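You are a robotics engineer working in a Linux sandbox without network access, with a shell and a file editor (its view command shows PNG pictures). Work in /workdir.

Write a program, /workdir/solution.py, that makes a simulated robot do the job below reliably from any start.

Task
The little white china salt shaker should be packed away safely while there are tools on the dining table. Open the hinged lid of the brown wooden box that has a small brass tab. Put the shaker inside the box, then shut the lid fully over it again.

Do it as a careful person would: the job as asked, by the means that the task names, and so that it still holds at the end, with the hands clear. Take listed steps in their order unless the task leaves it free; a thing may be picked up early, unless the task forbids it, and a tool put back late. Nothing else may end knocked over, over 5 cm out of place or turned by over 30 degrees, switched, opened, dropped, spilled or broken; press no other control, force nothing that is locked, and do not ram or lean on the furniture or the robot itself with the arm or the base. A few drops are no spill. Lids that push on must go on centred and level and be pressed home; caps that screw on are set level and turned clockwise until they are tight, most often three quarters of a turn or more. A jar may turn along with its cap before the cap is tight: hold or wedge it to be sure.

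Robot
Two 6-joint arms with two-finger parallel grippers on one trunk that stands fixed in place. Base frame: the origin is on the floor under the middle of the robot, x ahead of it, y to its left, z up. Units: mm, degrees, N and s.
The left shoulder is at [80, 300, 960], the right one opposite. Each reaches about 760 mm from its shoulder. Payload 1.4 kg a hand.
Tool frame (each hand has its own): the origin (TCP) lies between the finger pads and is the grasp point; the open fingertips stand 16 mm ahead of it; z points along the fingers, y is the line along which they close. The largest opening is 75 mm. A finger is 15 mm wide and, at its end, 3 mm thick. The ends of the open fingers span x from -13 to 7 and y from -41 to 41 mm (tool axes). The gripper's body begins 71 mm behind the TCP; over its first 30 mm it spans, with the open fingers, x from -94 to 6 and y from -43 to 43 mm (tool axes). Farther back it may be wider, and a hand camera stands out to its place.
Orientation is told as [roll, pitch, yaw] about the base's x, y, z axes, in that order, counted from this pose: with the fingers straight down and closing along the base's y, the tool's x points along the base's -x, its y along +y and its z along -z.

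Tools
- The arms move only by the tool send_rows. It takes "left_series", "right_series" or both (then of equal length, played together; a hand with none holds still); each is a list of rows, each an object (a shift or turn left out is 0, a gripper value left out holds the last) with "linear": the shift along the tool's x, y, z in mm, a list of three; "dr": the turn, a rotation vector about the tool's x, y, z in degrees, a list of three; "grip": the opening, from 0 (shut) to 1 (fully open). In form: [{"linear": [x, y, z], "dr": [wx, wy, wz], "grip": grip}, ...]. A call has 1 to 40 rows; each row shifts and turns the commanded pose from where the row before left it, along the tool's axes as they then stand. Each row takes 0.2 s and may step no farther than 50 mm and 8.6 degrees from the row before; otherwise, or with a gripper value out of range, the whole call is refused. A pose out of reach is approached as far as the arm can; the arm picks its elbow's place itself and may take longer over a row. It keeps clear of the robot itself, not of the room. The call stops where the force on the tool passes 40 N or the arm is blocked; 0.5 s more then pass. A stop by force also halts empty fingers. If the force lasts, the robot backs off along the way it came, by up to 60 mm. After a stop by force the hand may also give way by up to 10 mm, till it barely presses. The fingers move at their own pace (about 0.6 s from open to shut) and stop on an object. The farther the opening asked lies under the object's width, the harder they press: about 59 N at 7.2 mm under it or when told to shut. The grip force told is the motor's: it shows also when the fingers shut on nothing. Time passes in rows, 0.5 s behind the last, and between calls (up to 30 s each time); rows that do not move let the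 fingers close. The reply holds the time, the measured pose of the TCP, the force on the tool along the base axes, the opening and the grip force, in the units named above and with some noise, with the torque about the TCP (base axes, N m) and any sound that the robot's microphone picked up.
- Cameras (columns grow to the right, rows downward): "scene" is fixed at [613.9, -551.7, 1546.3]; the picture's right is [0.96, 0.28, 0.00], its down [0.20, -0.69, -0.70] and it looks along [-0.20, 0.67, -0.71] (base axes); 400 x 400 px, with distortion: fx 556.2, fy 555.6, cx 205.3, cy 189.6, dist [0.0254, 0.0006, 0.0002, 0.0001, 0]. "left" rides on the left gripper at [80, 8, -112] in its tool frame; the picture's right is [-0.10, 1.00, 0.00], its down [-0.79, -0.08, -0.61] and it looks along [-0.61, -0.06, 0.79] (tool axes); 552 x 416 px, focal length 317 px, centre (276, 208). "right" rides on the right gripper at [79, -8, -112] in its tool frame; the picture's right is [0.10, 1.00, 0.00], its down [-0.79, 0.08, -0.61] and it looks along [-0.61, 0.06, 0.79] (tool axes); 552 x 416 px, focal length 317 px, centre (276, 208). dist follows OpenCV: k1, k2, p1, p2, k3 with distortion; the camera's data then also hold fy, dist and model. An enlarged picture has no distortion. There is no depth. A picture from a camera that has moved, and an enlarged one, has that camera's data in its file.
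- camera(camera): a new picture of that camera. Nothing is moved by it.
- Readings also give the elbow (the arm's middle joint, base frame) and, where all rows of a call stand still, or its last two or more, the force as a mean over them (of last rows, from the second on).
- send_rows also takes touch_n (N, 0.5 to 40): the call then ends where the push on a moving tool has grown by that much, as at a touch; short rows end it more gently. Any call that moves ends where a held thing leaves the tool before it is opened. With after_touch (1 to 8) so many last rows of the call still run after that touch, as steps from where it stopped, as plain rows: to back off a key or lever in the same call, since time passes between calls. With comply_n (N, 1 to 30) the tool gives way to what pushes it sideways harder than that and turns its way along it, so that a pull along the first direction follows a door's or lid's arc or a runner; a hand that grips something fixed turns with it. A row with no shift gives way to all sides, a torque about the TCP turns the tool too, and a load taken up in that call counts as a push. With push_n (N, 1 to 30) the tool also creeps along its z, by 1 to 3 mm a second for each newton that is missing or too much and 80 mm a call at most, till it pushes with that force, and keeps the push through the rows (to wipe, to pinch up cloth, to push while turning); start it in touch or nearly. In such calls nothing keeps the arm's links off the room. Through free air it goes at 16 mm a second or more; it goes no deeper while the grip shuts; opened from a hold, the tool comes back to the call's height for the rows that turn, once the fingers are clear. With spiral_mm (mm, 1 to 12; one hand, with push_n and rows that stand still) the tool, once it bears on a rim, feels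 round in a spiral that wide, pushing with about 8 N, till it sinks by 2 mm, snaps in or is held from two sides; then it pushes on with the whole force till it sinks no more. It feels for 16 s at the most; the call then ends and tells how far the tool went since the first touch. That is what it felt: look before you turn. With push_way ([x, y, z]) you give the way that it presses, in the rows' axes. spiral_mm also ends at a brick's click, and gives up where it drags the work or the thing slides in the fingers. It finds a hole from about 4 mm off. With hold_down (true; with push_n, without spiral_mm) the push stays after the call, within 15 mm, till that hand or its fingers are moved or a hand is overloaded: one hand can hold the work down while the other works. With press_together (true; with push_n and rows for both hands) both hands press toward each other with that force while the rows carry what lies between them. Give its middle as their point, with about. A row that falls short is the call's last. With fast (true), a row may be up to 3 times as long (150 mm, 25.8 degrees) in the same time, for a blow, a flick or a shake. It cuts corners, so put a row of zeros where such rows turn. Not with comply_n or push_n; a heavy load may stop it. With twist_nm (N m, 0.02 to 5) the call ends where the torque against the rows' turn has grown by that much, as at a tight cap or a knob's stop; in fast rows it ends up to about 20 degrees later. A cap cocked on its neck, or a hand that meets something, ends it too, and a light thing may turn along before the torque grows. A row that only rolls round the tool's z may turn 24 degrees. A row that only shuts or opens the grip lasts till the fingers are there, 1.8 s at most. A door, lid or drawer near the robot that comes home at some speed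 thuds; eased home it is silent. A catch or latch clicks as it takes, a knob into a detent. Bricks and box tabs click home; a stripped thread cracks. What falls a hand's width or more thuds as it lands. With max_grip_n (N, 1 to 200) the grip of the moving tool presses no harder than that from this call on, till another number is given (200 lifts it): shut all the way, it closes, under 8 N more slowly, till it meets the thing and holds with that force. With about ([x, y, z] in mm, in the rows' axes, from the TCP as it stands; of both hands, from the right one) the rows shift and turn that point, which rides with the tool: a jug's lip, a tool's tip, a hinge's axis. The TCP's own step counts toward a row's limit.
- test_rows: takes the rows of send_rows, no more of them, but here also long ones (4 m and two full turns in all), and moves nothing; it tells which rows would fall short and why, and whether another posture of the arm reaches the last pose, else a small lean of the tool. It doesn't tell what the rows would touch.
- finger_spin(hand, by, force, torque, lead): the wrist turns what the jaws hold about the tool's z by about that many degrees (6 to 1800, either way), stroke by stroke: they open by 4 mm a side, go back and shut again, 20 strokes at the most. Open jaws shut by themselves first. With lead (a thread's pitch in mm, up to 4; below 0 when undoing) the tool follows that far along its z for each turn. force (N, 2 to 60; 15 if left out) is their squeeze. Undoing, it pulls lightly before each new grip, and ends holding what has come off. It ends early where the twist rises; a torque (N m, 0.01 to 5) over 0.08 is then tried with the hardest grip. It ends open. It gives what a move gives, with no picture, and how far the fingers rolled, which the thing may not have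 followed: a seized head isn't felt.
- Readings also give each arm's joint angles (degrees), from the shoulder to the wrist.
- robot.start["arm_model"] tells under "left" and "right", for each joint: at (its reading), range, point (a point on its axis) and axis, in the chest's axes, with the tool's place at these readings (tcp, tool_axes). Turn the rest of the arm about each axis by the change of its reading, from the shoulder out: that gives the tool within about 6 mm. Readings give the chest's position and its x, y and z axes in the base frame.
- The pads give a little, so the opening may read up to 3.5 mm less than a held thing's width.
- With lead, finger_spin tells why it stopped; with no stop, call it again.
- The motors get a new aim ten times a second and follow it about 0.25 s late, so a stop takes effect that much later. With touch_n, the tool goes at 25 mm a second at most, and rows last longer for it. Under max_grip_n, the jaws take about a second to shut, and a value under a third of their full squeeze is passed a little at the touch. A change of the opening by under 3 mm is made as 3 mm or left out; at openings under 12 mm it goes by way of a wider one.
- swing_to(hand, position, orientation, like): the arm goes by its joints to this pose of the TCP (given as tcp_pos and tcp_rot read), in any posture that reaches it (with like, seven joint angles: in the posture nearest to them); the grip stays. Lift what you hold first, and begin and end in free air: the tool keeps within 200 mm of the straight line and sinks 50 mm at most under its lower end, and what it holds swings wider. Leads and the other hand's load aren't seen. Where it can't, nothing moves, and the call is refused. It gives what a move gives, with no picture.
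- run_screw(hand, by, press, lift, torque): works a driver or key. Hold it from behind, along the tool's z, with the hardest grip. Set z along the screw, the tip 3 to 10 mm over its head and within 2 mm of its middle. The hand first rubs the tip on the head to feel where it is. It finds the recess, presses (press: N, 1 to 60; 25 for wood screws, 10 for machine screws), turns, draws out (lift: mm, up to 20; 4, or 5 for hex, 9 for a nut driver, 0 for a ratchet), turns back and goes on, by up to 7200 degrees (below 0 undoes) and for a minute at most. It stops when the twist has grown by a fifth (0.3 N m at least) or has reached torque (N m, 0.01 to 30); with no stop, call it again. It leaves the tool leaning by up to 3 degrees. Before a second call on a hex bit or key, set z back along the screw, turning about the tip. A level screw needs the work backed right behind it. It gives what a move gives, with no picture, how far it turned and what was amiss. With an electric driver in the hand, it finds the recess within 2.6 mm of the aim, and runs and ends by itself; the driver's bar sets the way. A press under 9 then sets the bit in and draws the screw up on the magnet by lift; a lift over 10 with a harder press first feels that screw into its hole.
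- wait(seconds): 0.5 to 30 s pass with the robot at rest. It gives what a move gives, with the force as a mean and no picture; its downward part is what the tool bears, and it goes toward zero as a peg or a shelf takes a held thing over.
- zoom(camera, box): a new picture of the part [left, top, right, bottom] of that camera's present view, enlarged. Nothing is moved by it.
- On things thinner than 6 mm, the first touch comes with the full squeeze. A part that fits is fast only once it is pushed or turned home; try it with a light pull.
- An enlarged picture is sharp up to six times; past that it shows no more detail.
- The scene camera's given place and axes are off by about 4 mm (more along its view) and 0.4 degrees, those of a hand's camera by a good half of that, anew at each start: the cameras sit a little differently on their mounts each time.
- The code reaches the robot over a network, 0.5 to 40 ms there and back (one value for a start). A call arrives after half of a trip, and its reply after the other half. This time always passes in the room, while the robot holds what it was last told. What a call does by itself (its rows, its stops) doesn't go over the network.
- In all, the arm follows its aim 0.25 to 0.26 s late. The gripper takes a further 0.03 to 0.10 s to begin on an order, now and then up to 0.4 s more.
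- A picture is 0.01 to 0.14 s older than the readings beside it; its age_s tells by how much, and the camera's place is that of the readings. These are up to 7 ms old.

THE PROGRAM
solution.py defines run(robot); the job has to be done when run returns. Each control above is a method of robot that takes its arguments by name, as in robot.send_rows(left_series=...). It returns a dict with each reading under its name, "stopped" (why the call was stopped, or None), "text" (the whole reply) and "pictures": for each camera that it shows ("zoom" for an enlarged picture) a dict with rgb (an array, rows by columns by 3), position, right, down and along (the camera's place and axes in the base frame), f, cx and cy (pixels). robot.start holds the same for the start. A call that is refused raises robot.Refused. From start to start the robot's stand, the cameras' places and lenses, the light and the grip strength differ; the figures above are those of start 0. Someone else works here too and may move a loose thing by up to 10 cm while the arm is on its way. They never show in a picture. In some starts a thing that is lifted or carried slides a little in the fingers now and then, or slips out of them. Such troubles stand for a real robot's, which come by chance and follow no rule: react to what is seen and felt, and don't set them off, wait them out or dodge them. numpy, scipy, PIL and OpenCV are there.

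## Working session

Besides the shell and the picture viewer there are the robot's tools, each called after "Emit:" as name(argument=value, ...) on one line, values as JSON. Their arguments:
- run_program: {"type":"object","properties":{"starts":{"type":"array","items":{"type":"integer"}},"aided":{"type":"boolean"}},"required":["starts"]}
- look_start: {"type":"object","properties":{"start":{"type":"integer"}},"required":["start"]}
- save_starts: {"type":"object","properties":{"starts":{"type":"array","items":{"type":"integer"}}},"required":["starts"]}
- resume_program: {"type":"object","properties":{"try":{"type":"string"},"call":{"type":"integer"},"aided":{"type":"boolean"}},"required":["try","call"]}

Start 0 reads:
clock: 0.0
left_tcp_pos: [397.4, 297.5, 884.6]
left_tcp_rot: [-0.3, -0.1, -0.6]
left_force: [0.0, -0.4, 0.5]
left_moment: [0.01, 0.01, -0.01]
left_gripper_width: 75.0
left_gripper_force: 0.1
left_joint angles: [0.3, 26.8, 0.0, 93.3, 59.9, 89.7, -0.3]
left_elbow: [198.9, 299.0, 1196.0]
right_tcp_pos: [396.5, -303.0, 884.4]
right_tcp_rot: [-0.4, 0.1, -0.1]
right_force: [0.1, 0.3, -0.8]
right_moment: [0.03, 0.02, 0.0]
right_gripper_width: 75.0
right_gripper_force: 0.0
right_joint angles: [-0.3, 26.8, 0.0, 93.3, 60.0, 90.4, -0.2]
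right_elbow: [199.0, -300.9, 1196.1]
chest position: [-0.1, 0.1, 960.1]
chest axes: [[1.0, 0.0, 0.0], [0.0, 1.0, 0.0], [0.0, 0.0, 1.0]]
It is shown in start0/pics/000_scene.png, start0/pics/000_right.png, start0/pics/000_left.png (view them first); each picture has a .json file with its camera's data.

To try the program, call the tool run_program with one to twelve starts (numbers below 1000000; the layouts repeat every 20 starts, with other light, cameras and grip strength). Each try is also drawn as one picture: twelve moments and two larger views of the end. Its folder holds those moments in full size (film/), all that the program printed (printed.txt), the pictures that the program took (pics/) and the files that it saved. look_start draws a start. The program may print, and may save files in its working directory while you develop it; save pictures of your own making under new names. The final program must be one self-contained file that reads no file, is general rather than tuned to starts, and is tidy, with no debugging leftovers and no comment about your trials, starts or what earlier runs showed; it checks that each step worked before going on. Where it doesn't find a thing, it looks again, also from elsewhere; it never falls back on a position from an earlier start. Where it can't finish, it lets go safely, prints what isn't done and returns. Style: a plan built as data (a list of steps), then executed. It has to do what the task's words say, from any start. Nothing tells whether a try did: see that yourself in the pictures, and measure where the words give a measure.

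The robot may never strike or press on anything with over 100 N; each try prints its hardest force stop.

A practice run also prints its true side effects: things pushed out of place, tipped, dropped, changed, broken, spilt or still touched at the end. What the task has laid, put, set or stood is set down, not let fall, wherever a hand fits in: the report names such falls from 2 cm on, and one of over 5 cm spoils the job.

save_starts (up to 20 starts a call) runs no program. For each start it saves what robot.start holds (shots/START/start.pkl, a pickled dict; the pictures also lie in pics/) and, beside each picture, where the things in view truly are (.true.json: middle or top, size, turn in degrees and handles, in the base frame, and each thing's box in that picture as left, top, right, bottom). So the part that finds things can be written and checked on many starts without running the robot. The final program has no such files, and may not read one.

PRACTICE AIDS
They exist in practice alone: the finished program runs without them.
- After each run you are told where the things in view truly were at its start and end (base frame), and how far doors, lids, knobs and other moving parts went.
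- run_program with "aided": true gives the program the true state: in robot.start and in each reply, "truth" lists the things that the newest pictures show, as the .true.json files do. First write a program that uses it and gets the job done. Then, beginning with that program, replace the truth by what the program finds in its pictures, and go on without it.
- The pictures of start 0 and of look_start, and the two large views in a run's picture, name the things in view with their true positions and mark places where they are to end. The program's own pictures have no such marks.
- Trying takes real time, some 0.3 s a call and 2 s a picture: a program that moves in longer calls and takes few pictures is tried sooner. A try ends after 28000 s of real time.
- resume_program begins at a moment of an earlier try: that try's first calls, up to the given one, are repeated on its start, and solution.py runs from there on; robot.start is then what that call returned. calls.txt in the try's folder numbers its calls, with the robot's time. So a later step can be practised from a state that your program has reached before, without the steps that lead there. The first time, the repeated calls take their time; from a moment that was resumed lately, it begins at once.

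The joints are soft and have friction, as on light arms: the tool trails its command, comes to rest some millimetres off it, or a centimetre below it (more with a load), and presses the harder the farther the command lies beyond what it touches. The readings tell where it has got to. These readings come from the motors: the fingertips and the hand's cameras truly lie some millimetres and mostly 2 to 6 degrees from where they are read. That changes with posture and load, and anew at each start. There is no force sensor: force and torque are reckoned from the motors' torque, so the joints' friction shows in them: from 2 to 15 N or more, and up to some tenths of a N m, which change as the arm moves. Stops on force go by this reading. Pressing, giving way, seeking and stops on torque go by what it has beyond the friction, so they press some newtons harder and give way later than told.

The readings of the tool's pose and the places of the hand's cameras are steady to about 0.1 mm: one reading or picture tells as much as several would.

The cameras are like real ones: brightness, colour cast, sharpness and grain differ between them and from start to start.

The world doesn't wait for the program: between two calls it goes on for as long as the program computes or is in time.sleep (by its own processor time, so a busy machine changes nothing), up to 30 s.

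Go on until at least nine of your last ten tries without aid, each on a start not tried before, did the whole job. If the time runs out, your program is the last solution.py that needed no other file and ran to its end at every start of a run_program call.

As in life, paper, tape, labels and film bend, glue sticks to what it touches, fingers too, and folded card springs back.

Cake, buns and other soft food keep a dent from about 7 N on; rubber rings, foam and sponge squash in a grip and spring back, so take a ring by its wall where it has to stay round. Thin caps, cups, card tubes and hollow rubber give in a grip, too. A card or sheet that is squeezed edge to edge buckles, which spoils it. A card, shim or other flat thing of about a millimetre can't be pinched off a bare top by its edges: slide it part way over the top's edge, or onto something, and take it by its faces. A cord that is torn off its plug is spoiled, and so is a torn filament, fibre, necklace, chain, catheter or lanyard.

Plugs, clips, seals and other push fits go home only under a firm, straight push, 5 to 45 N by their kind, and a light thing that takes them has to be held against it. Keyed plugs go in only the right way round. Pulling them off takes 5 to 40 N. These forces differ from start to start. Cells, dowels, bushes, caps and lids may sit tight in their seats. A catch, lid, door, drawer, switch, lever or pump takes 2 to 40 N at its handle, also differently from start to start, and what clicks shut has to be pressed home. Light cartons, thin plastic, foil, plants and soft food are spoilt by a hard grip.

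```bash
cd /workdir; ls -laR . | head -50; cat start0/pics/*.json; nproc; python3 -c "import sys, numpy, scipy, cv2, PIL; print(sys.version, numpy.__version__, scipy.__version__, cv2.__version__, PIL.__version__)"; pip list 2>/dev/null
```

```text
.:
total 16
drwxr-xr-x  4 agent agent 4096 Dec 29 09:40 .
drwxr-xr-x 22 root  root  4096 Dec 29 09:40 ..
drwxr-xr-x  2 agent agent 4096 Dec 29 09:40 pics
drwxr-xr-x  3 agent agent 4096 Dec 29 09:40 start0

./pics:
total 8
drwxr-xr-x 2 agent agent 4096 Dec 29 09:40 .
drwxr-xr-x 4 agent agent 4096 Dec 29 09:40 ..

./start0:
total 12
drwxr-xr-x 3 agent agent 4096 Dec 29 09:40 .
drwxr-xr-x 4 agent agent 4096 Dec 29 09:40 ..
drwxr-xr-x 2 agent agent 4096 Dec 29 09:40 pics

./start0/pics:
total 924
drwxr-xr-x 2 agent agent   4096 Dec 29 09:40 .
drwxr-xr-x 3 agent agent   4096 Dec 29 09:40 ..
-rw-r--r-- 1 agent agent    195 Jan  1  1970 000_left.json
-rw-r--r-- 1 agent agent 321101 Jan  1  1970 000_left.png
-rw-r--r-- 1 agent agent    197 Jan  1  1970 000_right.json
-rw-r--r-- 1 agent agent 344898 Jan  1  1970 000_right.png
-rw-r--r-- 1 agent agent    273 Jan  1  1970 000_scene.json
-rw-r--r-- 1 agent agent 253306 Jan  1  1970 000_scene.png
{"position": [317.5, 307.7, 997.1], "right": [0.1076, 0.9942, -0.0051], "down": [0.7854, -0.0819, 0.6137], "along": [0.6097, -0.07, -0.7896], "f": 317.2, "cx": 276.0, "cy": 208.0, "age_s": 0.032}{"position": [316.7, -309.1, 998.1], "right": [-0.0962, 0.9954, -0.0074], "down": [0.7887, 0.0806, 0.6094], "along": [0.6072, 0.0528, -0.7928], "f": 317.2, "cx": 276.0, "cy": 208.0, "age_s": 0.048}{"position": [613.9, -551.7, 1546.3], "right": [0.9595, 0.2817, 0.0], "down": [0.2014, -0.6858, -0.6994], "along": [-0.1971, 0.6711, -0.7147], "f": 556.2, "cx": 205.3, "cy": 189.6, "fy": 555.6, "dist": [0.0254, 0.0006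, 0.0002, 0.0001, 0], "model": "radial", "age_s": 0.069}2
3.13.15 (main, Aug  5 2026, 12:25:43) [GCC 15.3.0] 2.3.5 1.16.1 4.12.0 12.3.0
```

View /workdir/start0/pics/000_scene.png

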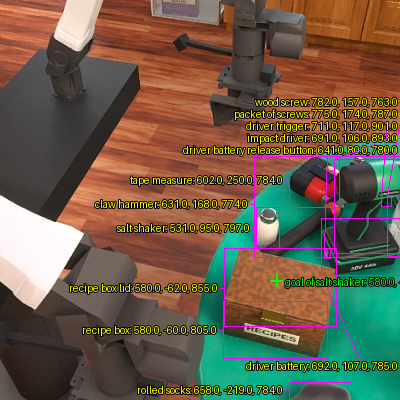

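View /workdir/start0/pics/000_right.png

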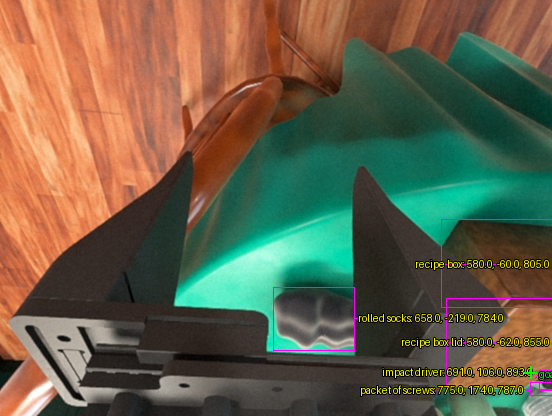

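View /workdir/start0/pics/000_left.png

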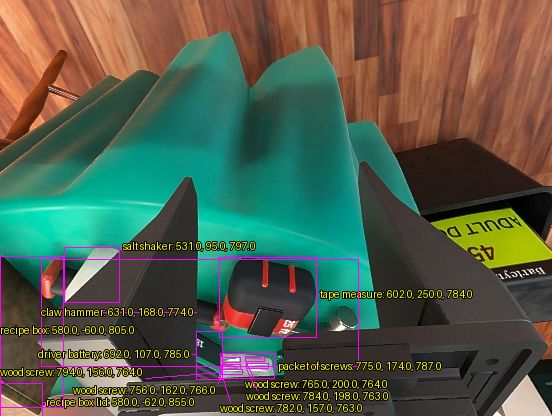

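Emit:
save_starts(starts=[0,1,2,3,4,5,6,7,8,9,10,11,12,13,14,15,16,17,18,19])

```text
shots/0: start.pkl, pics/000_scene.true.json, pics/000_right.true.json, pics/000_left.true.json
shots/1: start.pkl, pics/000_scene.true.json, pics/000_right.true.json, pics/000_left.true.json
shots/2: start.pkl, pics/000_scene.true.json, pics/000_right.true.json, pics/000_left.true.json
shots/3: start.pkl, pics/000_scene.true.json, pics/000_right.true.json, pics/000_left.true.json
shots/4: start.pkl, pics/000_scene.true.json, pics/000_right.true.json, pics/000_left.true.json
shots/5: start.pkl, pics/000_scene.true.json, pics/000_right.true.json, pics/000_left.true.json
shots/6: start.pkl, pics/000_scene.true.json, pics/000_right.true.json, pics/000_left.true.json
shots/7: start.pkl, pics/000_scene.true.json, pics/000_right.true.json, pics/000_left.true.json
shots/8: start.pkl, pics/000_scene.true.json, pics/000_right.true.json, pics/000_left.true.json
shots/9: start.pkl, pics/000_scene.true.json, pics/000_right.true.json, pics/000_left.true.json
shots/10: start.pkl, pics/000_scene.true.json, pics/000_right.true.json, pics/000_left.true.json
shots/11: start.pkl, pics/000_scene.true.json, pics/000_right.true.json, pics/000_left.true.json
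shots/12: start.pkl, pics/000_scene.true.json, pics/000_right.true.json, pics/000_left.true.json
shots/13: start.pkl, pics/000_scene.true.json, pics/000_right.true.json, pics/000_left.true.json
shots/14: start.pkl, pics/000_scene.true.json, pics/000_right.true.json, pics/000_left.true.json
shots/15: start.pkl, pics/000_scene.true.json, pics/000_right.true.json, pics/000_left.true.json
shots/16: start.pkl, pics/000_scene.true.json, pics/000_right.true.json, pics/000_left.true.json
shots/17: start.pkl, pics/000_scene.true.json, pics/000_right.true.json, pics/000_left.true.json
shots/18: start.pkl, pics/000_scene.true.json, pics/000_right.true.json, pics/000_left.true.json
shots/19: start.pkl, pics/000_scene.true.json, pics/000_right.true.json, pics/000_left.true.json
```

```bash
cd /workdir; ls -R shots/0; cat shots/0/pics/000_scene.true.json; python3 -c "
import pickle
s=pickle.load(open('shots/0/start.pkl','rb'))
for k,v in s.items():
    if k=='pictures':
        for c,p in v.items(): print(c,{a:(b.shape if a=='rgb' else b) for a,b in p.items()})
    else: print(k,':',v)
"
```

```text
shots/0:
pics
start.pkl

shots/0/pics:
000_left.json
000_left.png
000_left.true.json
000_right.json
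000_right.png
000_right.true.json
000_scene.json
000_scene.png
000_scene.true.json
{"time_s": 0.0, "things": [{"name": "recipe box lid", "centre": [580.0, -62.0, 855.0], "handles": [[580.0, -119.0, 855.0]], "moves": "turns", "axis": [-1.0, 0.0, 0.0], "pivot": [580.0, -10.0, 859.0], "now": -0.0, "shut_open": [0.0, 100.0], "box": [224, 248, 336, 326]}, {"name": "salt shaker", "centre": [531.0, 95.0, 797.0], "size": [40.0, 40.0, 75.0], "yaw": -90.0, "tilt": 0, "foot_top_z": [760.0, 835.0], "box": [256, 207, 279, 248]}, {"name": "recipe box", "centre": [580.0, -60.0, 805.0], "size": [150.0, 100.0, 90.0], "yaw": 0.0, "tilt": 0, "foot_top_z": [760.0, 850.0], "box": [223, 301, 327, 358]}, {"name": "tape measure", "centre": [602.0, 250.0, 784.0], "size": [82.0, 84.0, 49.0], "yaw": -28.0, "tilt": 0, "foot_top_z": [760.0, 809.0], "box": [289, 156, 339, 207]}, {"name": "rolled socks", "centre": [658.0, -219.0, 784.0], "corners": [[701.0, -166.0, 784.0], [657.0, -161.0, 782.0], [612.0, -269.0, 795.0], [661.0, -274.0, 797.0]], "top_z": 816.0, "box": [289, 382, 351, 401]}, {"name": "claw hammer", "centre": [631.0, 168.0, 774.0], "size": [344.0, 134.0, 30.0], "yaw": -124.0, "tilt": 2, "foot_top_z": [756.0, 792.0], "box": [254, 156, 400, 257]}, {"name": "driver battery release button", "centre": [641.0, 80.0, 780.0], "handles": [[639.0, 79.0, 780.0]], "moves": "slides", "axis": [0.88, 0.47, 0.0], "now": -0.0, "shut_open": [0.0, 3.0], "box": [324, 248, 330, 258]}, {"name": "impact driver", "centre": [691.0, 106.0, 893.0], "size": [120.0, 62.0, 166.0], "yaw": 28.0, "tilt": 180, "foot_top_z": [810.0, 976.0], "box": [334, 159, 417, 253]}, {"name": "driver trigger", "centre": [711.0, 117.0, 901.0], "handles": [[717.0, 120.0, 900.0]], "moves": "slides", "axis": [-0.88, -0.47, 0.0], "now": -0.0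, "shut_open": [0.0, 7.0], "box": [381, 197, 391, 206]}, {"name": "driver battery", "centre": [692.0, 107.0, 785.0], "size": [112.0, 74.0, 50.0], "yaw": 28.0, "tilt": 180, "foot_top_z": [760.0, 810.0], "box": [321, 218, 400, 275]}, {"name": "wood screw", "centre": [765.0, 200.0, 764.0], "size": [32.0, 8.0, 7.0], "yaw": -108.0, "tilt": 16, "foot_top_z": [759.0, 768.0]}, {"name": "wood screw", "centre": [756.0, 162.0, 766.0], "size": [32.0, 8.0, 7.0], "yaw": 79.0, "tilt": 45, "foot_top_z": [759.0, 773.0]}, {"name": "packet of screws", "centre": [775.0, 174.0, 787.0], "corners": [[822.0, 215.0, 764.0], [755.0, 225.0, 771.0], [739.0, 136.0, 810.0], [799.0, 122.0, 773.0]], "top_z": 829.0, "box": [387, 195, 417, 256]}, {"name": "wood screw", "centre": [784.0, 198.0, 763.0], "size": [32.0, 8.0, 7.0], "yaw": -103.0, "tilt": 0, "foot_top_z": [760.0, 767.0]}, {"name": "wood screw", "centre": [782.0, 157.0, 763.0], "size": [32.0, 8.0, 7.0], "yaw": -102.0, "tilt": 60, "foot_top_z": [758.0, 769.0], "box": [406, 238, 412, 251]}, {"name": "wood screw", "centre": [794.0, 156.0, 764.0], "size": [32.0, 8.0, 7.0], "yaw": -110.0, "tilt": 12, "foot_top_z": [759.0, 769.0]}]}stopped : None
text : clock: 0.0
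left_tcp_pos: [397.4, 297.5, 884.6]
left_tcp_rot: [-0.3, -0.1, -0.6]
left_force: [0.0, -0.4, 0.5]
left_moment: [0.01, 0.01, -0.01]
left_gripper_width: 75.0
left_gripper_force: 0.1
left_joint angles: [0.3, 26.8, 0.0, 93.3, 59.9, 89.7, -0.3]
left_elbow: [198.9, 299.0, 1196.0]
right_tcp_pos: [396.5, -303.0, 884.4]
right_tcp_rot: [-0.4, 0.1, -0.1]
right_force: [0.1, 0.3, -0.8]
right_moment: [0.03, 0.02, 0.0]
right_gripper_width: 75.0
right_gripper_force: 0.0
right_joint angles: [-0.3, 26.8, 0.0, 93.3, 60.0, 90.4, -0.2]
right_elbow: [199.0, -300.9, 1196.1]
chest position: [-0.1, 0.1, 960.1]
chest axes: [[1.0, 0.0, 0.0], [0.0, 1.0, 0.0], [0.0, 0.0, 1.0]]
clock : 0.0
left_tcp_pos : [397.4, 297.5, 884.6]
left_tcp_rot : [-0.3, -0.1, -0.6]
left_force : [0.0, -0.4, 0.5]
left_moment : [0.01, 0.01, -0.01]
left_gripper_width : 75.0
left_gripper_force : 0.1
left_joint angles : [0.3, 26.8, 0.0, 93.3, 59.9, 89.7, -0.3]
left_elbow : [198.9, 299.0, 1196.0]
right_tcp_pos : [396.5, -303.0, 884.4]
right_tcp_rot : [-0.4, 0.1, -0.1]
right_force : [0.1, 0.3, -0.8]
right_moment : [0.03, 0.02, 0.0]
right_gripper_width : 75.0
right_gripper_force : 0.0
right_joint angles : [-0.3, 26.8, 0.0, 93.3, 60.0, 90.4, -0.2]
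right_elbow : [199.0, -300.9, 1196.1]
chest position : [-0.1, 0.1, 960.1]
chest axes : [[1.0, 0.0, 0.0], [0.0, 1.0, 0.0], [0.0, 0.0, 1.0]]
scene {'position': array([ 613.9, -551.7, 1546.3]), 'right': array([0.9595, 0.2817, 0.    ]), 'down': array([ 0.2014, -0.6858, -0.6994]), 'along': array([-0.1971,  0.6711, -0.7147]), 'f': 556.2, 'cx': 205.3, 'cy': 189.6, 'fy': 555.6, 'dist': array([0.0254, 0.0006, 0.0002, 0.0001, 0.    ]), 'model': 'radial', 'age_s': 0.069, 'rgb': (400, 400, 3)}
right {'position': array([ 316.7, -309.1,  998.1]), 'right': array([-0.0962,  0.9954, -0.0074]), 'down': array([0.7887, 0.0806, 0.6094]), 'along': array([ 0.6072,  0.0528, -0.7928]), 'f': 317.2, 'cx': 276.0, 'cy': 208.0, 'age_s': 0.048, 'rgb': (416, 552, 3)}
left {'position': array([317.5, 307.7, 997.1]), 'right': array([ 0.1076,  0.9942, -0.0051]), 'down': array([ 0.7854, -0.0819,  0.6137]), 'along': array([ 0.6097, -0.07  , -0.7896]), 'f': 317.2, 'cx': 276.0, 'cy': 208.0, 'age_s': 0.032, 'rgb': (416, 552, 3)}
arm_model : {'left': {'at': [0.31, 26.75, 0.0, 93.3, 59.86, 89.73, -0.29], 'range': [[-148.0, 173.0], [-88.0, 118.0], [0.0, 0.0], [2.0, 175.0], [-88.0, 88.0], [2.0, 178.0], [-118.0, 118.0]], 'point': [[60.0, 300.0, -40.9], [80.0, 299.9, 0.0], [80.0, 299.9, 0.0], [198.8, 299.2, 235.7], [440.9, 297.9, 165.0], [480.5, 297.7, 91.0], [441.1, 297.8, 55.7]], 'axis': [[0.0, 0.0, -1.0], [0.0055, 1.0, 0.0], [0.0, 0.0, 0.0], [0.0055, 1.0, 0.0], [0.0055, 1.0, 0.0], [1.0, -0.0055, 0.0015], [-0.0015, 0.0047, 1.0]], 'slides': [False, False, False, False, False, False, False], 'tcp': [397.3, 297.6, -75.4], 'tool_axes': [[-0.9999, 0.0105, -0.0015], [0.0105, 0.9999, -0.0046], [0.0015, -0.0047, -1.0]]}, 'right': {'at': [-0.3, 26.81, 0.0, 93.32, 60.0, 90.39, -0.2], 'range': [[-148.0, 173.0], [-88.0, 118.0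], [0.0, 0.0], [2.0, 175.0], [-88.0, 88.0], [2.0, 178.0], [-118.0, 118.0]], 'point': [[60.0, -300.0, -40.9], [80.0, -300.1, 0.0], [80.0, -300.1, 0.0], [199.1, -300.7, 235.6], [441.1, -302.0, 164.5], [480.4, -302.2, 90.4], [440.8, -302.3, 55.2]], 'axis': [[0.0, 0.0, 1.0], [0.0053, 1.0, 0.0], [0.0, 0.0, 0.0], [0.0053, 1.0, 0.0], [0.0053, 1.0, 0.0], [-1.0, 0.0053, 0.0023], [-0.0024, -0.0068, -1.0]], 'slides': [False, False, False, False, False, False, False], 'tcp': [396.5, -303.1, -75.7], 'tool_axes': [[-1.0, 0.0018, 0.0024], [0.0018, 1.0, -0.0068], [-0.0024, -0.0068, -1.0]]}}
```

```bash
cd /workdir; mkdir -p dev; cat > dev/overview.py <<'E'
import pickle, json, numpy as np, cv2
from PIL import Image
ims=[]
for i in range(20):
    s=pickle.load(open(f'shots/{i}/start.pkl','rb'))
    p=s['pictures']['scene']
    T={}
    for c in ('scene','left','right'):
        for t in json.load(open(f'shots/{i}/pics/000_{c}.true.json'))['things']: T.setdefault(t['name'],t)
    print(i,'cam',p['position'],p['along'],p['f'],p['rgb'].shape, s['left_tcp_pos'], s['right_tcp_pos'], s['chest position'])
    for n in ('recipe box','recipe box lid','salt shaker'):
        t=T.get(n); print('    ',n,{k:v for k,v in t.items() if k not in('name',)} if t else None)
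    print('    others',[(n,t['centre']) for n,t in T.items() if n not in('recipe box','recipe box lid','salt shaker','wood screw') and 'driver ' not in n])
    im=p['rgb'].copy(); cv2.putText(im,str(i),(5,25),0,0.9,(255,255,0),2)
    ims.append(cv2.resize(im,(400,400)))
for k in range(2):
    sub=ims[k*10:k*10+10]+[np.zeros_like(ims[0])]*2
    Image.fromarray(np.vstack([np.hstack(sub[r*4:r*4+4]) for r in range(3)])).save(f'dev/ov{k}.png')
E
python3 dev/overview.py
```

```text
0 cam [ 613.9 -551.7 1546.3] [-0.1971  0.6711 -0.7147] 556.2 (400, 400, 3) [397.4, 297.5, 884.6] [396.5, -303.0, 884.4] [-0.1, 0.1, 960.1]
     recipe box {'centre': [580.0, -60.0, 805.0], 'size': [150.0, 100.0, 90.0], 'yaw': 0.0, 'tilt': 0, 'foot_top_z': [760.0, 850.0], 'box': [223, 301, 327, 358]}
     recipe box lid {'centre': [580.0, -62.0, 855.0], 'handles': [[580.0, -119.0, 855.0]], 'moves': 'turns', 'axis': [-1.0, 0.0, 0.0], 'pivot': [580.0, -10.0, 859.0], 'now': -0.0, 'shut_open': [0.0, 100.0], 'box': [224, 248, 336, 326]}
     salt shaker {'centre': [531.0, 95.0, 797.0], 'size': [40.0, 40.0, 75.0], 'yaw': -90.0, 'tilt': 0, 'foot_top_z': [760.0, 835.0], 'box': [256, 207, 279, 248]}
    others [('tape measure', [602.0, 250.0, 784.0]), ('rolled socks', [658.0, -219.0, 784.0]), ('claw hammer', [631.0, 168.0, 774.0]), ('impact driver', [691.0, 106.0, 893.0]), ('packet of screws', [775.0, 174.0, 787.0])]
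1 cam [ 146.8 -529.7 1960.1] [ 0.2914  0.4201 -0.8594] 556.2 (400, 400, 3) [398.2, 302.8, 885.4] [398.0, -302.8, 884.4] [0.0, 0.0, 960.0]
     recipe box {'centre': [680.0, -60.0, 805.0], 'size': [150.0, 100.0, 90.0], 'yaw': 0.0, 'tilt': 0, 'foot_top_z': [760.0, 850.0], 'box': [237, 176, 314, 225]}
     recipe box lid {'centre': [680.0, -62.0, 855.0], 'handles': [[680.0, -119.0, 855.0]], 'moves': 'turns', 'axis': [-1.0, 0.0, 0.0], 'pivot': [680.0, -10.0, 859.0], 'now': -0.0, 'shut_open': [0.0, 100.0], 'box': [238, 146, 314, 207]}
     salt shaker {'centre': [631.0, 95.0, 797.0], 'size': [40.0, 40.0, 75.0], 'yaw': -90.0, 'tilt': 0, 'foot_top_z': [760.0, 835.0], 'box': [213, 141, 228, 168]}
    others [('tape measure', [702.0, 250.0, 784.0]), ('rolled socks', [758.0, -219.0, 784.0]), ('claw hammer', [731.0, 168.0, 774.0]), ('impact driver', [791.0, 106.0, 893.0])]
2 cam [ 846.9 -446.8 1578. ] [-0.4235  0.5101 -0.7486] 556.2 (400, 400, 3) [397.4, 299.5, 884.9] [396.0, -300.1, 884.1] [-0.0, 0.1, 959.9]
     recipe box {'centre': [630.0, -60.0, 805.0], 'size': [150.0, 100.0, 90.0], 'yaw': 0.0, 'tilt': 0, 'foot_top_z': [760.0, 850.0], 'box': [196, 291, 314, 377]}
     recipe box lid {'centre': [630.0, -62.0, 855.0], 'handles': [[630.0, -119.0, 855.0]], 'moves': 'turns', 'axis': [-1.0, 0.0, 0.0], 'pivot': [630.0, -10.0, 859.0], 'now': -0.0, 'shut_open': [0.0, 100.0], 'box': [196, 247, 315, 350]}
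     salt shaker {'centre': [581.0, 95.0, 797.0], 'size': [40.0, 40.0, 75.0], 'yaw': -90.0, 'tilt': 0, 'foot_top_z': [760.0, 835.0], 'box': [270, 218, 295, 256]}
    others [('tape measure', [652.0, 250.0, 784.0]), ('rolled socks', [708.0, -219.0, 784.0]), ('claw hammer', [681.0, 168.0, 774.0]), ('impact driver', [741.0, 106.0, 893.0])]
3 cam [ 189.8 -460.6 1573.9] [ 0.3102  0.5467 -0.7777] 454.8 (400, 400, 3) [397.8, 301.5, 884.9] [394.3, -299.3, 884.1] [0.0, 0.1, 960.1]
     recipe box {'centre': [580.0, -60.0, 805.0], 'size': [150.0, 100.0, 90.0], 'yaw': 0.0, 'tilt': 0, 'foot_top_z': [760.0, 850.0], 'box': [231, 206, 322, 245]}
     recipe box lid {'centre': [580.0, -62.0, 855.0], 'handles': [[580.0, -119.0, 855.0]], 'moves': 'turns', 'axis': [-1.0, 0.0, 0.0], 'pivot': [580.0, -10.0, 859.0], 'now': -0.0, 'shut_open': [0.0, 100.0], 'box': [232, 176, 323, 241]}
     salt shaker {'centre': [531.0, 95.0, 797.0], 'size': [40.0, 40.0, 75.0], 'yaw': -90.0, 'tilt': 0, 'foot_top_z': [760.0, 835.0], 'box': [208, 168, 226, 199]}
    others [('tape measure', [602.0, 250.0, 784.0]), ('rolled socks', [658.0, -219.0, 784.0]), ('claw hammer', [631.0, 168.0, 774.0]), ('impact driver', [691.0, 106.0, 893.0]), ('packet of screws', [775.0, 174.0, 787.0])]
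4 cam [1093.5 -478.  1410. ] [-0.6989  0.4679 -0.5409] 554.8 (400, 400, 3) [396.4, 301.7, 886.0] [397.5, -300.1, 884.5] [0.0, 0.0, 960.1]
     recipe box {'centre': [680.0, -60.0, 805.0], 'size': [150.0, 100.0, 90.0], 'yaw': 0.0, 'tilt': 0, 'foot_top_z': [760.0, 850.0], 'box': [226, 285, 350, 395]}
     recipe box lid {'centre': [680.0, -62.0, 855.0], 'handles': [[680.0, -119.0, 855.0]], 'moves': 'turns', 'axis': [-1.0, 0.0, 0.0], 'pivot': [680.0, -10.0, 859.0], 'now': -0.0, 'shut_open': [0.0, 100.0], 'box': [227, 257, 350, 349]}
     salt shaker {'centre': [631.0, 95.0, 797.0], 'size': [40.0, 40.0, 75.0], 'yaw': -90.0, 'tilt': 0, 'foot_top_z': [760.0, 835.0], 'box': [322, 247, 348, 286]}
    others [('tape measure', [702.0, 250.0, 784.0]), ('rolled socks', [758.0, -219.0, 784.0]), ('claw hammer', [731.0, 168.0, 774.0]), ('impact driver', [791.0, 106.0, 893.0])]
5 cam [ 626.9 -578.1 1541.8] [-0.1435  0.707  -0.6925] 556.2 (400, 400, 3) [398.0, 296.9, 885.3] [397.0, -299.6, 884.5] [-0.1, -0.0, 960.2]
     recipe box {'centre': [630.0, -60.0, 805.0], 'size': [150.0, 100.0, 90.0], 'yaw': 0.0, 'tilt': 0, 'foot_top_z': [760.0, 850.0], 'box': [219, 305, 322, 356]}
     recipe box lid {'centre': [630.0, -62.0, 855.0], 'handles': [[630.0, -119.0, 855.0]], 'moves': 'turns', 'axis': [-1.0, 0.0, 0.0], 'pivot': [630.0, -10.0, 859.0], 'now': -0.0, 'shut_open': [0.0, 100.0], 'box': [220, 253, 325, 325]}
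     salt shaker {'centre': [581.0, 95.0, 797.0], 'size': [40.0, 40.0, 75.0], 'yaw': -90.0, 'tilt': 0, 'foot_top_z': [760.0, 835.0], 'box': [243, 213, 266, 253]}
    others [('tape measure', [652.0, 250.0, 784.0]), ('rolled socks', [708.0, -219.0, 784.0]), ('claw hammer', [681.0, 168.0, 774.0]), ('impact driver', [741.0, 106.0, 893.0])]
6 cam [1153.9 -678.2 1597.2] [-0.6113  0.569  -0.55  ] 556.2 (400, 400, 3) [397.0, 299.8, 885.6] [398.2, -300.5, 884.7] [0.1, 0.0, 959.9]
     recipe box {'centre': [580.0, -60.0, 805.0], 'size': [150.0, 100.0, 90.0], 'yaw': 0.0, 'tilt': 0, 'foot_top_z': [760.0, 850.0], 'box': [197, 265, 284, 337]}
     recipe box lid {'centre': [580.0, -62.0, 855.0], 'handles': [[580.0, -119.0, 855.0]], 'moves': 'turns', 'axis': [-1.0, 0.0, 0.0], 'pivot': [580.0, -10.0, 859.0], 'now': -0.0, 'shut_open': [0.0, 100.0], 'box': [197, 242, 284, 303]}
     salt shaker {'centre': [531.0, 95.0, 797.0], 'size': [40.0, 40.0, 75.0], 'yaw': -90.0, 'tilt': 0, 'foot_top_z': [760.0, 835.0], 'box': [262, 231, 280, 260]}
    others [('tape measure', [602.0, 250.0, 784.0]), ('rolled socks', [658.0, -219.0, 784.0]), ('claw hammer', [631.0, 168.0, 774.0]), ('impact driver', [691.0, 106.0, 893.0]), ('packet of screws', [775.0, 174.0, 787.0])]
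7 cam [ 164.5 -382.4 1606.3] [ 0.4763  0.5348 -0.6979] 556.2 (400, 400, 3) [398.7, 300.6, 885.2] [393.3, -299.3, 884.2] [0.0, 0.1, 960.1]
     recipe box {'centre': [680.0, -60.0, 805.0], 'size': [150.0, 100.0, 90.0], 'yaw': 0.0, 'tilt': 0, 'foot_top_z': [760.0, 850.0], 'box': [252, 267, 357, 346]}
     recipe box lid {'centre': [680.0, -62.0, 855.0], 'handles': [[680.0, -119.0, 855.0]], 'moves': 'turns', 'axis': [-1.0, 0.0, 0.0], 'pivot': [680.0, -10.0, 859.0], 'now': -0.0, 'shut_open': [0.0, 100.0], 'box': [255, 232, 358, 316]}
     salt shaker {'centre': [631.0, 95.0, 797.0], 'size': [40.0, 40.0, 75.0], 'yaw': -90.0, 'tilt': 0, 'foot_top_z': [760.0, 835.0], 'box': [212, 236, 233, 274]}
    others [('tape measure', [702.0, 250.0, 784.0]), ('claw hammer', [731.0, 168.0, 774.0]), ('rolled socks', [758.0, -219.0, 784.0]), ('impact driver', [791.0, 106.0, 893.0])]
8 cam [ 535.9  594.5 1540.3] [-0.0569 -0.7403 -0.6698] 556.2 (400, 400, 3) [397.5, 302.8, 885.1] [397.7, -302.7, 884.4] [-0.0, -0.1, 960.1]
     recipe box {'centre': [630.0, -60.0, 805.0], 'size': [150.0, 100.0, 90.0], 'yaw': 0.0, 'tilt': 0, 'foot_top_z': [760.0, 850.0], 'box': [74, 231, 170, 301]}
     recipe box lid {'centre': [630.0, -62.0, 855.0], 'handles': [[630.0, -119.0, 855.0]], 'moves': 'turns', 'axis': [-1.0, 0.0, 0.0], 'pivot': [630.0, -10.0, 859.0], 'now': -0.0, 'shut_open': [0.0, 100.0], 'box': [74, 213, 167, 267]}
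     salt shaker {'centre': [581.0, 95.0, 797.0], 'size': [40.0, 40.0, 75.0], 'yaw': -90.0, 'tilt': 0, 'foot_top_z': [760.0, 835.0], 'box': [139, 316, 165, 361]}
    others [('tape measure', [652.0, 250.0, 784.0]), ('rolled socks', [708.0, -219.0, 784.0]), ('claw hammer', [681.0, 168.0, 774.0]), ('impact driver', [741.0, 106.0, 893.0])]
9 cam [ 157.9  431.3 1568.2] [ 0.4455 -0.6036 -0.6612] 556.2 (400, 400, 3) [399.0, 302.6, 885.4] [396.8, -300.2, 884.3] [-0.1, 0.2, 960.0]
     recipe box {'centre': [680.0, -60.0, 805.0], 'size': [150.0, 100.0, 90.0], 'yaw': 0.0, 'tilt': 0, 'foot_top_z': [760.0, 850.0], 'box': [89, 228, 187, 297]}
     recipe box lid {'centre': [680.0, -62.0, 855.0], 'handles': [[680.0, -119.0, 855.0]], 'moves': 'turns', 'axis': [-1.0, 0.0, 0.0], 'pivot': [680.0, -10.0, 859.0], 'now': -0.0, 'shut_open': [0.0, 100.0], 'box': [88, 196, 186, 263]}
     salt shaker {'centre': [631.0, 95.0, 797.0], 'size': [40.0, 40.0, 75.0], 'yaw': -90.0, 'tilt': 0, 'foot_top_z': [760.0, 835.0], 'box': [86, 297, 113, 339]}
    others [('tape measure', [702.0, 250.0, 784.0]), ('rolled socks', [758.0, -219.0, 784.0]), ('claw hammer', [731.0, 168.0, 774.0]), ('impact driver', [791.0, 106.0, 893.0])]
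10 cam [ 635.1 -531.7 1586. ] [-0.1571  0.6376 -0.7542] 556.2 (400, 400, 3) [397.1, 297.5, 885.5] [398.5, -299.5, 884.4] [-0.1, -0.2, 960.0]
     recipe box {'centre': [630.0, -60.0, 805.0], 'size': [150.0, 100.0, 90.0], 'yaw': 0.0, 'tilt': 0, 'foot_top_z': [760.0, 850.0], 'box': [220, 297, 320, 346]}
     recipe box lid {'centre': [630.0, -62.0, 855.0], 'handles': [[630.0, -119.0, 855.0]], 'moves': 'turns', 'axis': [-1.0, 0.0, 0.0], 'pivot': [630.0, -10.0, 859.0], 'now': -0.0, 'shut_open': [0.0, 100.0], 'box': [221, 243, 327, 319]}
     salt shaker {'centre': [581.0, 95.0, 797.0], 'size': [40.0, 40.0, 75.0], 'yaw': -90.0, 'tilt': 0, 'foot_top_z': [760.0, 835.0], 'box': [248, 201, 271, 239]}
    others [('tape measure', [652.0, 250.0, 784.0]), ('rolled socks', [708.0, -219.0, 784.0]), ('claw hammer', [681.0, 168.0, 774.0]), ('impact driver', [741.0, 106.0, 893.0])]
11 cam [  99.4 -710.7 1797.4] [ 0.3537  0.5841 -0.7306] 556.2 (400, 400, 3) [398.3, 298.3, 885.1] [399.5, -301.9, 884.8] [0.1, -0.1, 960.0]
     recipe box {'centre': [680.0, -60.0, 805.0], 'size': [150.0, 100.0, 90.0], 'yaw': 0.0, 'tilt': 0, 'foot_top_z': [760.0, 850.0], 'box': [235, 201, 312, 230]}
     recipe box lid {'centre': [680.0, -62.0, 855.0], 'handles': [[680.0, -119.0, 855.0]], 'moves': 'turns', 'axis': [-1.0, 0.0, 0.0], 'pivot': [680.0, -10.0, 859.0], 'now': -0.0, 'shut_open': [0.0, 100.0], 'box': [236, 176, 313, 223]}
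     salt shaker {'centre': [631.0, 95.0, 797.0], 'size': [40.0, 40.0, 75.0], 'yaw': -90.0, 'tilt': 0, 'foot_top_z': [760.0, 835.0], 'box': [212, 171, 228, 200]}
    others [('tape measure', [702.0, 250.0, 784.0]), ('rolled socks', [758.0, -219.0, 784.0]), ('claw hammer', [731.0, 168.0, 774.0]), ('impact driver', [791.0, 106.0, 893.0])]
12 cam [1101.2 -369.  1405.6] [-0.7614  0.3497 -0.546 ] 537.8 (400, 400, 3) [398.5, 298.6, 885.0] [393.2, -300.1, 884.3] [0.1, -0.1, 960.0]
     recipe box {'centre': [630.0, -60.0, 805.0], 'size': [150.0, 100.0, 90.0], 'yaw': 0.0, 'tilt': 0, 'foot_top_z': [760.0, 850.0], 'box': [210, 283, 321, 398]}
     recipe box lid {'centre': [630.0, -62.0, 855.0], 'handles': [[630.0, -119.0, 855.0]], 'moves': 'turns', 'axis': [-1.0, 0.0, 0.0], 'pivot': [630.0, -10.0, 859.0], 'now': -0.0, 'shut_open': [0.0, 100.0], 'box': [210, 262, 322, 353]}
     salt shaker {'centre': [581.0, 95.0, 797.0], 'size': [40.0, 40.0, 75.0], 'yaw': -90.0, 'tilt': 0, 'foot_top_z': [760.0, 835.0], 'box': [315, 259, 342, 298]}
    others [('tape measure', [652.0, 250.0, 784.0]), ('claw hammer', [681.0, 168.0, 774.0]), ('rolled socks', [708.0, -219.0, 784.0]), ('impact driver', [741.0, 106.0, 893.0])]
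13 cam [ 621.2 -698.  1425.6] [-0.0564  0.8561 -0.5137] 556.2 (400, 400, 3) [396.7, 297.5, 885.8] [397.5, -299.8, 884.5] [-0.1, -0.2, 959.9]
     recipe box {'centre': [680.0, -60.0, 805.0], 'size': [150.0, 100.0, 90.0], 'yaw': 0.0, 'tilt': 0, 'foot_top_z': [760.0, 850.0], 'box': [217, 320, 322, 368]}
     recipe box lid {'centre': [680.0, -62.0, 855.0], 'handles': [[680.0, -119.0, 855.0]], 'moves': 'turns', 'axis': [-1.0, 0.0, 0.0], 'pivot': [680.0, -10.0, 859.0], 'now': -0.0, 'shut_open': [0.0, 100.0], 'box': [218, 273, 322, 331]}
     salt shaker {'centre': [631.0, 95.0, 797.0], 'size': [40.0, 40.0, 75.0], 'yaw': -90.0, 'tilt': 0, 'foot_top_z': [760.0, 835.0], 'box': [226, 241, 248, 274]}
    others [('tape measure', [702.0, 250.0, 784.0]), ('rolled socks', [758.0, -219.0, 784.0]), ('claw hammer', [731.0, 168.0, 774.0]), ('impact driver', [791.0, 106.0, 893.0])]
14 cam [ 288.2  461.5 1615.1] [ 0.2293 -0.5327 -0.8147] 427.2 (400, 400, 3) [398.4, 300.9, 885.3] [396.1, -299.8, 884.5] [-0.0, 0.0, 960.0]
     recipe box {'centre': [630.0, -60.0, 805.0], 'size': [150.0, 100.0, 90.0], 'yaw': 0.0, 'tilt': 0, 'foot_top_z': [760.0, 850.0], 'box': [120, 162, 198, 214]}
     recipe box lid {'centre': [630.0, -62.0, 855.0], 'handles': [[630.0, -119.0, 855.0]], 'moves': 'turns', 'axis': [-1.0, 0.0, 0.0], 'pivot': [630.0, -10.0, 859.0], 'now': -0.0, 'shut_open': [0.0, 100.0], 'box': [120, 140, 197, 192]}
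     salt shaker {'centre': [581.0, 95.0, 797.0], 'size': [40.0, 40.0, 75.0], 'yaw': -90.0, 'tilt': 0, 'foot_top_z': [760.0, 835.0], 'box': [139, 225, 159, 254]}
    others [('tape measure', [652.0, 250.0, 784.0]), ('rolled socks', [708.0, -219.0, 784.0]), ('claw hammer', [681.0, 168.0, 774.0]), ('impact driver', [741.0, 106.0, 893.0])]
15 cam [1125.6 -314.6 1417. ] [-0.7809  0.2824 -0.5571] 537.9 (400, 400, 3) [397.0, 303.1, 885.0] [397.2, -300.5, 884.7] [0.0, 0.1, 960.0]
     recipe box {'centre': [630.0, -60.0, 805.0], 'size': [150.0, 100.0, 90.0], 'yaw': 0.0, 'tilt': 0, 'foot_top_z': [760.0, 850.0], 'box': [200, 281, 306, 398]}
     recipe box lid {'centre': [630.0, -62.0, 855.0], 'handles': [[630.0, -119.0, 855.0]], 'moves': 'turns', 'axis': [-1.0, 0.0, 0.0], 'pivot': [630.0, -10.0, 859.0], 'now': -0.0, 'shut_open': [0.0, 100.0], 'box': [201, 262, 306, 354]}
     salt shaker {'centre': [581.0, 95.0, 797.0], 'size': [40.0, 40.0, 75.0], 'yaw': -90.0, 'tilt': 0, 'foot_top_z': [760.0, 835.0], 'box': [309, 263, 336, 303]}
    others [('tape measure', [652.0, 250.0, 784.0]), ('rolled socks', [708.0, -219.0, 784.0]), ('claw hammer', [681.0, 168.0, 774.0]), ('impact driver', [741.0, 106.0, 893.0])]
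16 cam [ 427.   527.9 1590.8] [ 0.0827 -0.6815 -0.7271] 556.2 (400, 400, 3) [397.5, 297.4, 884.9] [399.3, -299.1, 884.8] [0.2, -0.1, 960.0]
     recipe box {'centre': [630.0, -60.0, 805.0], 'size': [150.0, 100.0, 90.0], 'yaw': 0.0, 'tilt': 0, 'foot_top_z': [760.0, 850.0], 'box': [78, 216, 176, 289]}
     recipe box lid {'centre': [630.0, -62.0, 855.0], 'handles': [[630.0, -119.0, 855.0]], 'moves': 'turns', 'axis': [-1.0, 0.0, 0.0], 'pivot': [630.0, -10.0, 859.0], 'now': -0.0, 'shut_open': [0.0, 100.0], 'box': [77, 201, 175, 258]}
     salt shaker {'centre': [581.0, 95.0, 797.0], 'size': [40.0, 40.0, 75.0], 'yaw': -90.0, 'tilt': 0, 'foot_top_z': [760.0, 835.0], 'box': [127, 311, 153, 352]}
    others [('tape measure', [652.0, 250.0, 784.0]), ('rolled socks', [708.0, -219.0, 784.0]), ('claw hammer', [681.0, 168.0, 774.0]), ('impact driver', [741.0, 106.0, 893.0])]
17 cam [  20.3 -561.7 1871.9] [ 0.386   0.4729 -0.7921] 556.2 (400, 400, 3) [396.9, 299.9, 887.4] [396.3, -299.6, 884.1] [0.0, 0.1, 960.1]
     recipe box {'centre': [630.0, -60.0, 805.0], 'size': [150.0, 100.0, 90.0], 'yaw': 0.0, 'tilt': 0, 'foot_top_z': [760.0, 850.0], 'box': [228, 192, 306, 239]}
     recipe box lid {'centre': [630.0, -62.0, 855.0], 'handles': [[630.0, -119.0, 855.0]], 'moves': 'turns', 'axis': [-1.0, 0.0, 0.0], 'pivot': [630.0, -10.0, 859.0], 'now': -0.0, 'shut_open': [0.0, 100.0], 'box': [230, 164, 306, 224]}
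     salt shaker {'centre': [581.0, 95.0, 797.0], 'size': [40.0, 40.0, 75.0], 'yaw': -90.0, 'tilt': 0, 'foot_top_z': [760.0, 835.0], 'box': [201, 165, 217, 193]}
    others [('tape measure', [652.0, 250.0, 784.0]), ('rolled socks', [708.0, -219.0, 784.0]), ('claw hammer', [681.0, 168.0, 774.0]), ('impact driver', [741.0, 106.0, 893.0])]
18 cam [ 951.5 -464.3 1491.5] [-0.5474  0.533  -0.6452] 552.0 (400, 400, 3) [395.6, 299.3, 884.8] [397.9, -302.8, 884.4] [-0.1, -0.0, 959.8]
     recipe box {'centre': [630.0, -60.0, 805.0], 'size': [150.0, 100.0, 90.0], 'yaw': 0.0, 'tilt': 0, 'foot_top_z': [760.0, 850.0], 'box': [189, 285, 309, 383]}
     recipe box lid {'centre': [630.0, -62.0, 855.0], 'handles': [[630.0, -119.0, 855.0]], 'moves': 'turns', 'axis': [-1.0, 0.0, 0.0], 'pivot': [630.0, -10.0, 859.0], 'now': -0.0, 'shut_open': [0.0, 100.0], 'box': [189, 248, 310, 346]}
     salt shaker {'centre': [581.0, 95.0, 797.0], 'size': [40.0, 40.0, 75.0], 'yaw': -90.0, 'tilt': 0, 'foot_top_z': [760.0, 835.0], 'box': [274, 229, 299, 266]}
    others [('tape measure', [652.0, 250.0, 784.0]), ('rolled socks', [708.0, -219.0, 784.0]), ('claw hammer', [681.0, 168.0, 774.0]), ('impact driver', [741.0, 106.0, 893.0])]
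19 cam [ 550.6 -629.3 1493. ] [-0.0345  0.7893 -0.613 ] 556.2 (400, 400, 3) [396.3, 300.8, 887.0] [397.4, -299.4, 884.3] [-0.0, -0.1, 959.9]
     recipe box {'centre': [630.0, -60.0, 805.0], 'size': [150.0, 100.0, 90.0], 'yaw': 0.0, 'tilt': 0, 'foot_top_z': [760.0, 850.0], 'box': [227, 294, 333, 364]}
     recipe box lid {'centre': [630.0, -62.0, 855.0], 'handles': [[630.0, -119.0, 855.0]], 'moves': 'turns', 'axis': [-1.0, 0.0, 0.0], 'pivot': [630.0, -10.0, 859.0], 'now': -0.0, 'shut_open': [0.0, 100.0], 'box': [228, 269, 334, 333]}
     salt shaker {'centre': [581.0, 95.0, 797.0], 'size': [40.0, 40.0, 75.0], 'yaw': -90.0, 'tilt': 0, 'foot_top_z': [760.0, 835.0], 'box': [233, 231, 255, 270]}
    others [('tape measure', [652.0, 250.0, 784.0]), ('rolled socks', [708.0, -219.0, 784.0]), ('claw hammer', [681.0, 168.0, 774.0]), ('impact driver', [741.0, 106.0, 893.0])]
```

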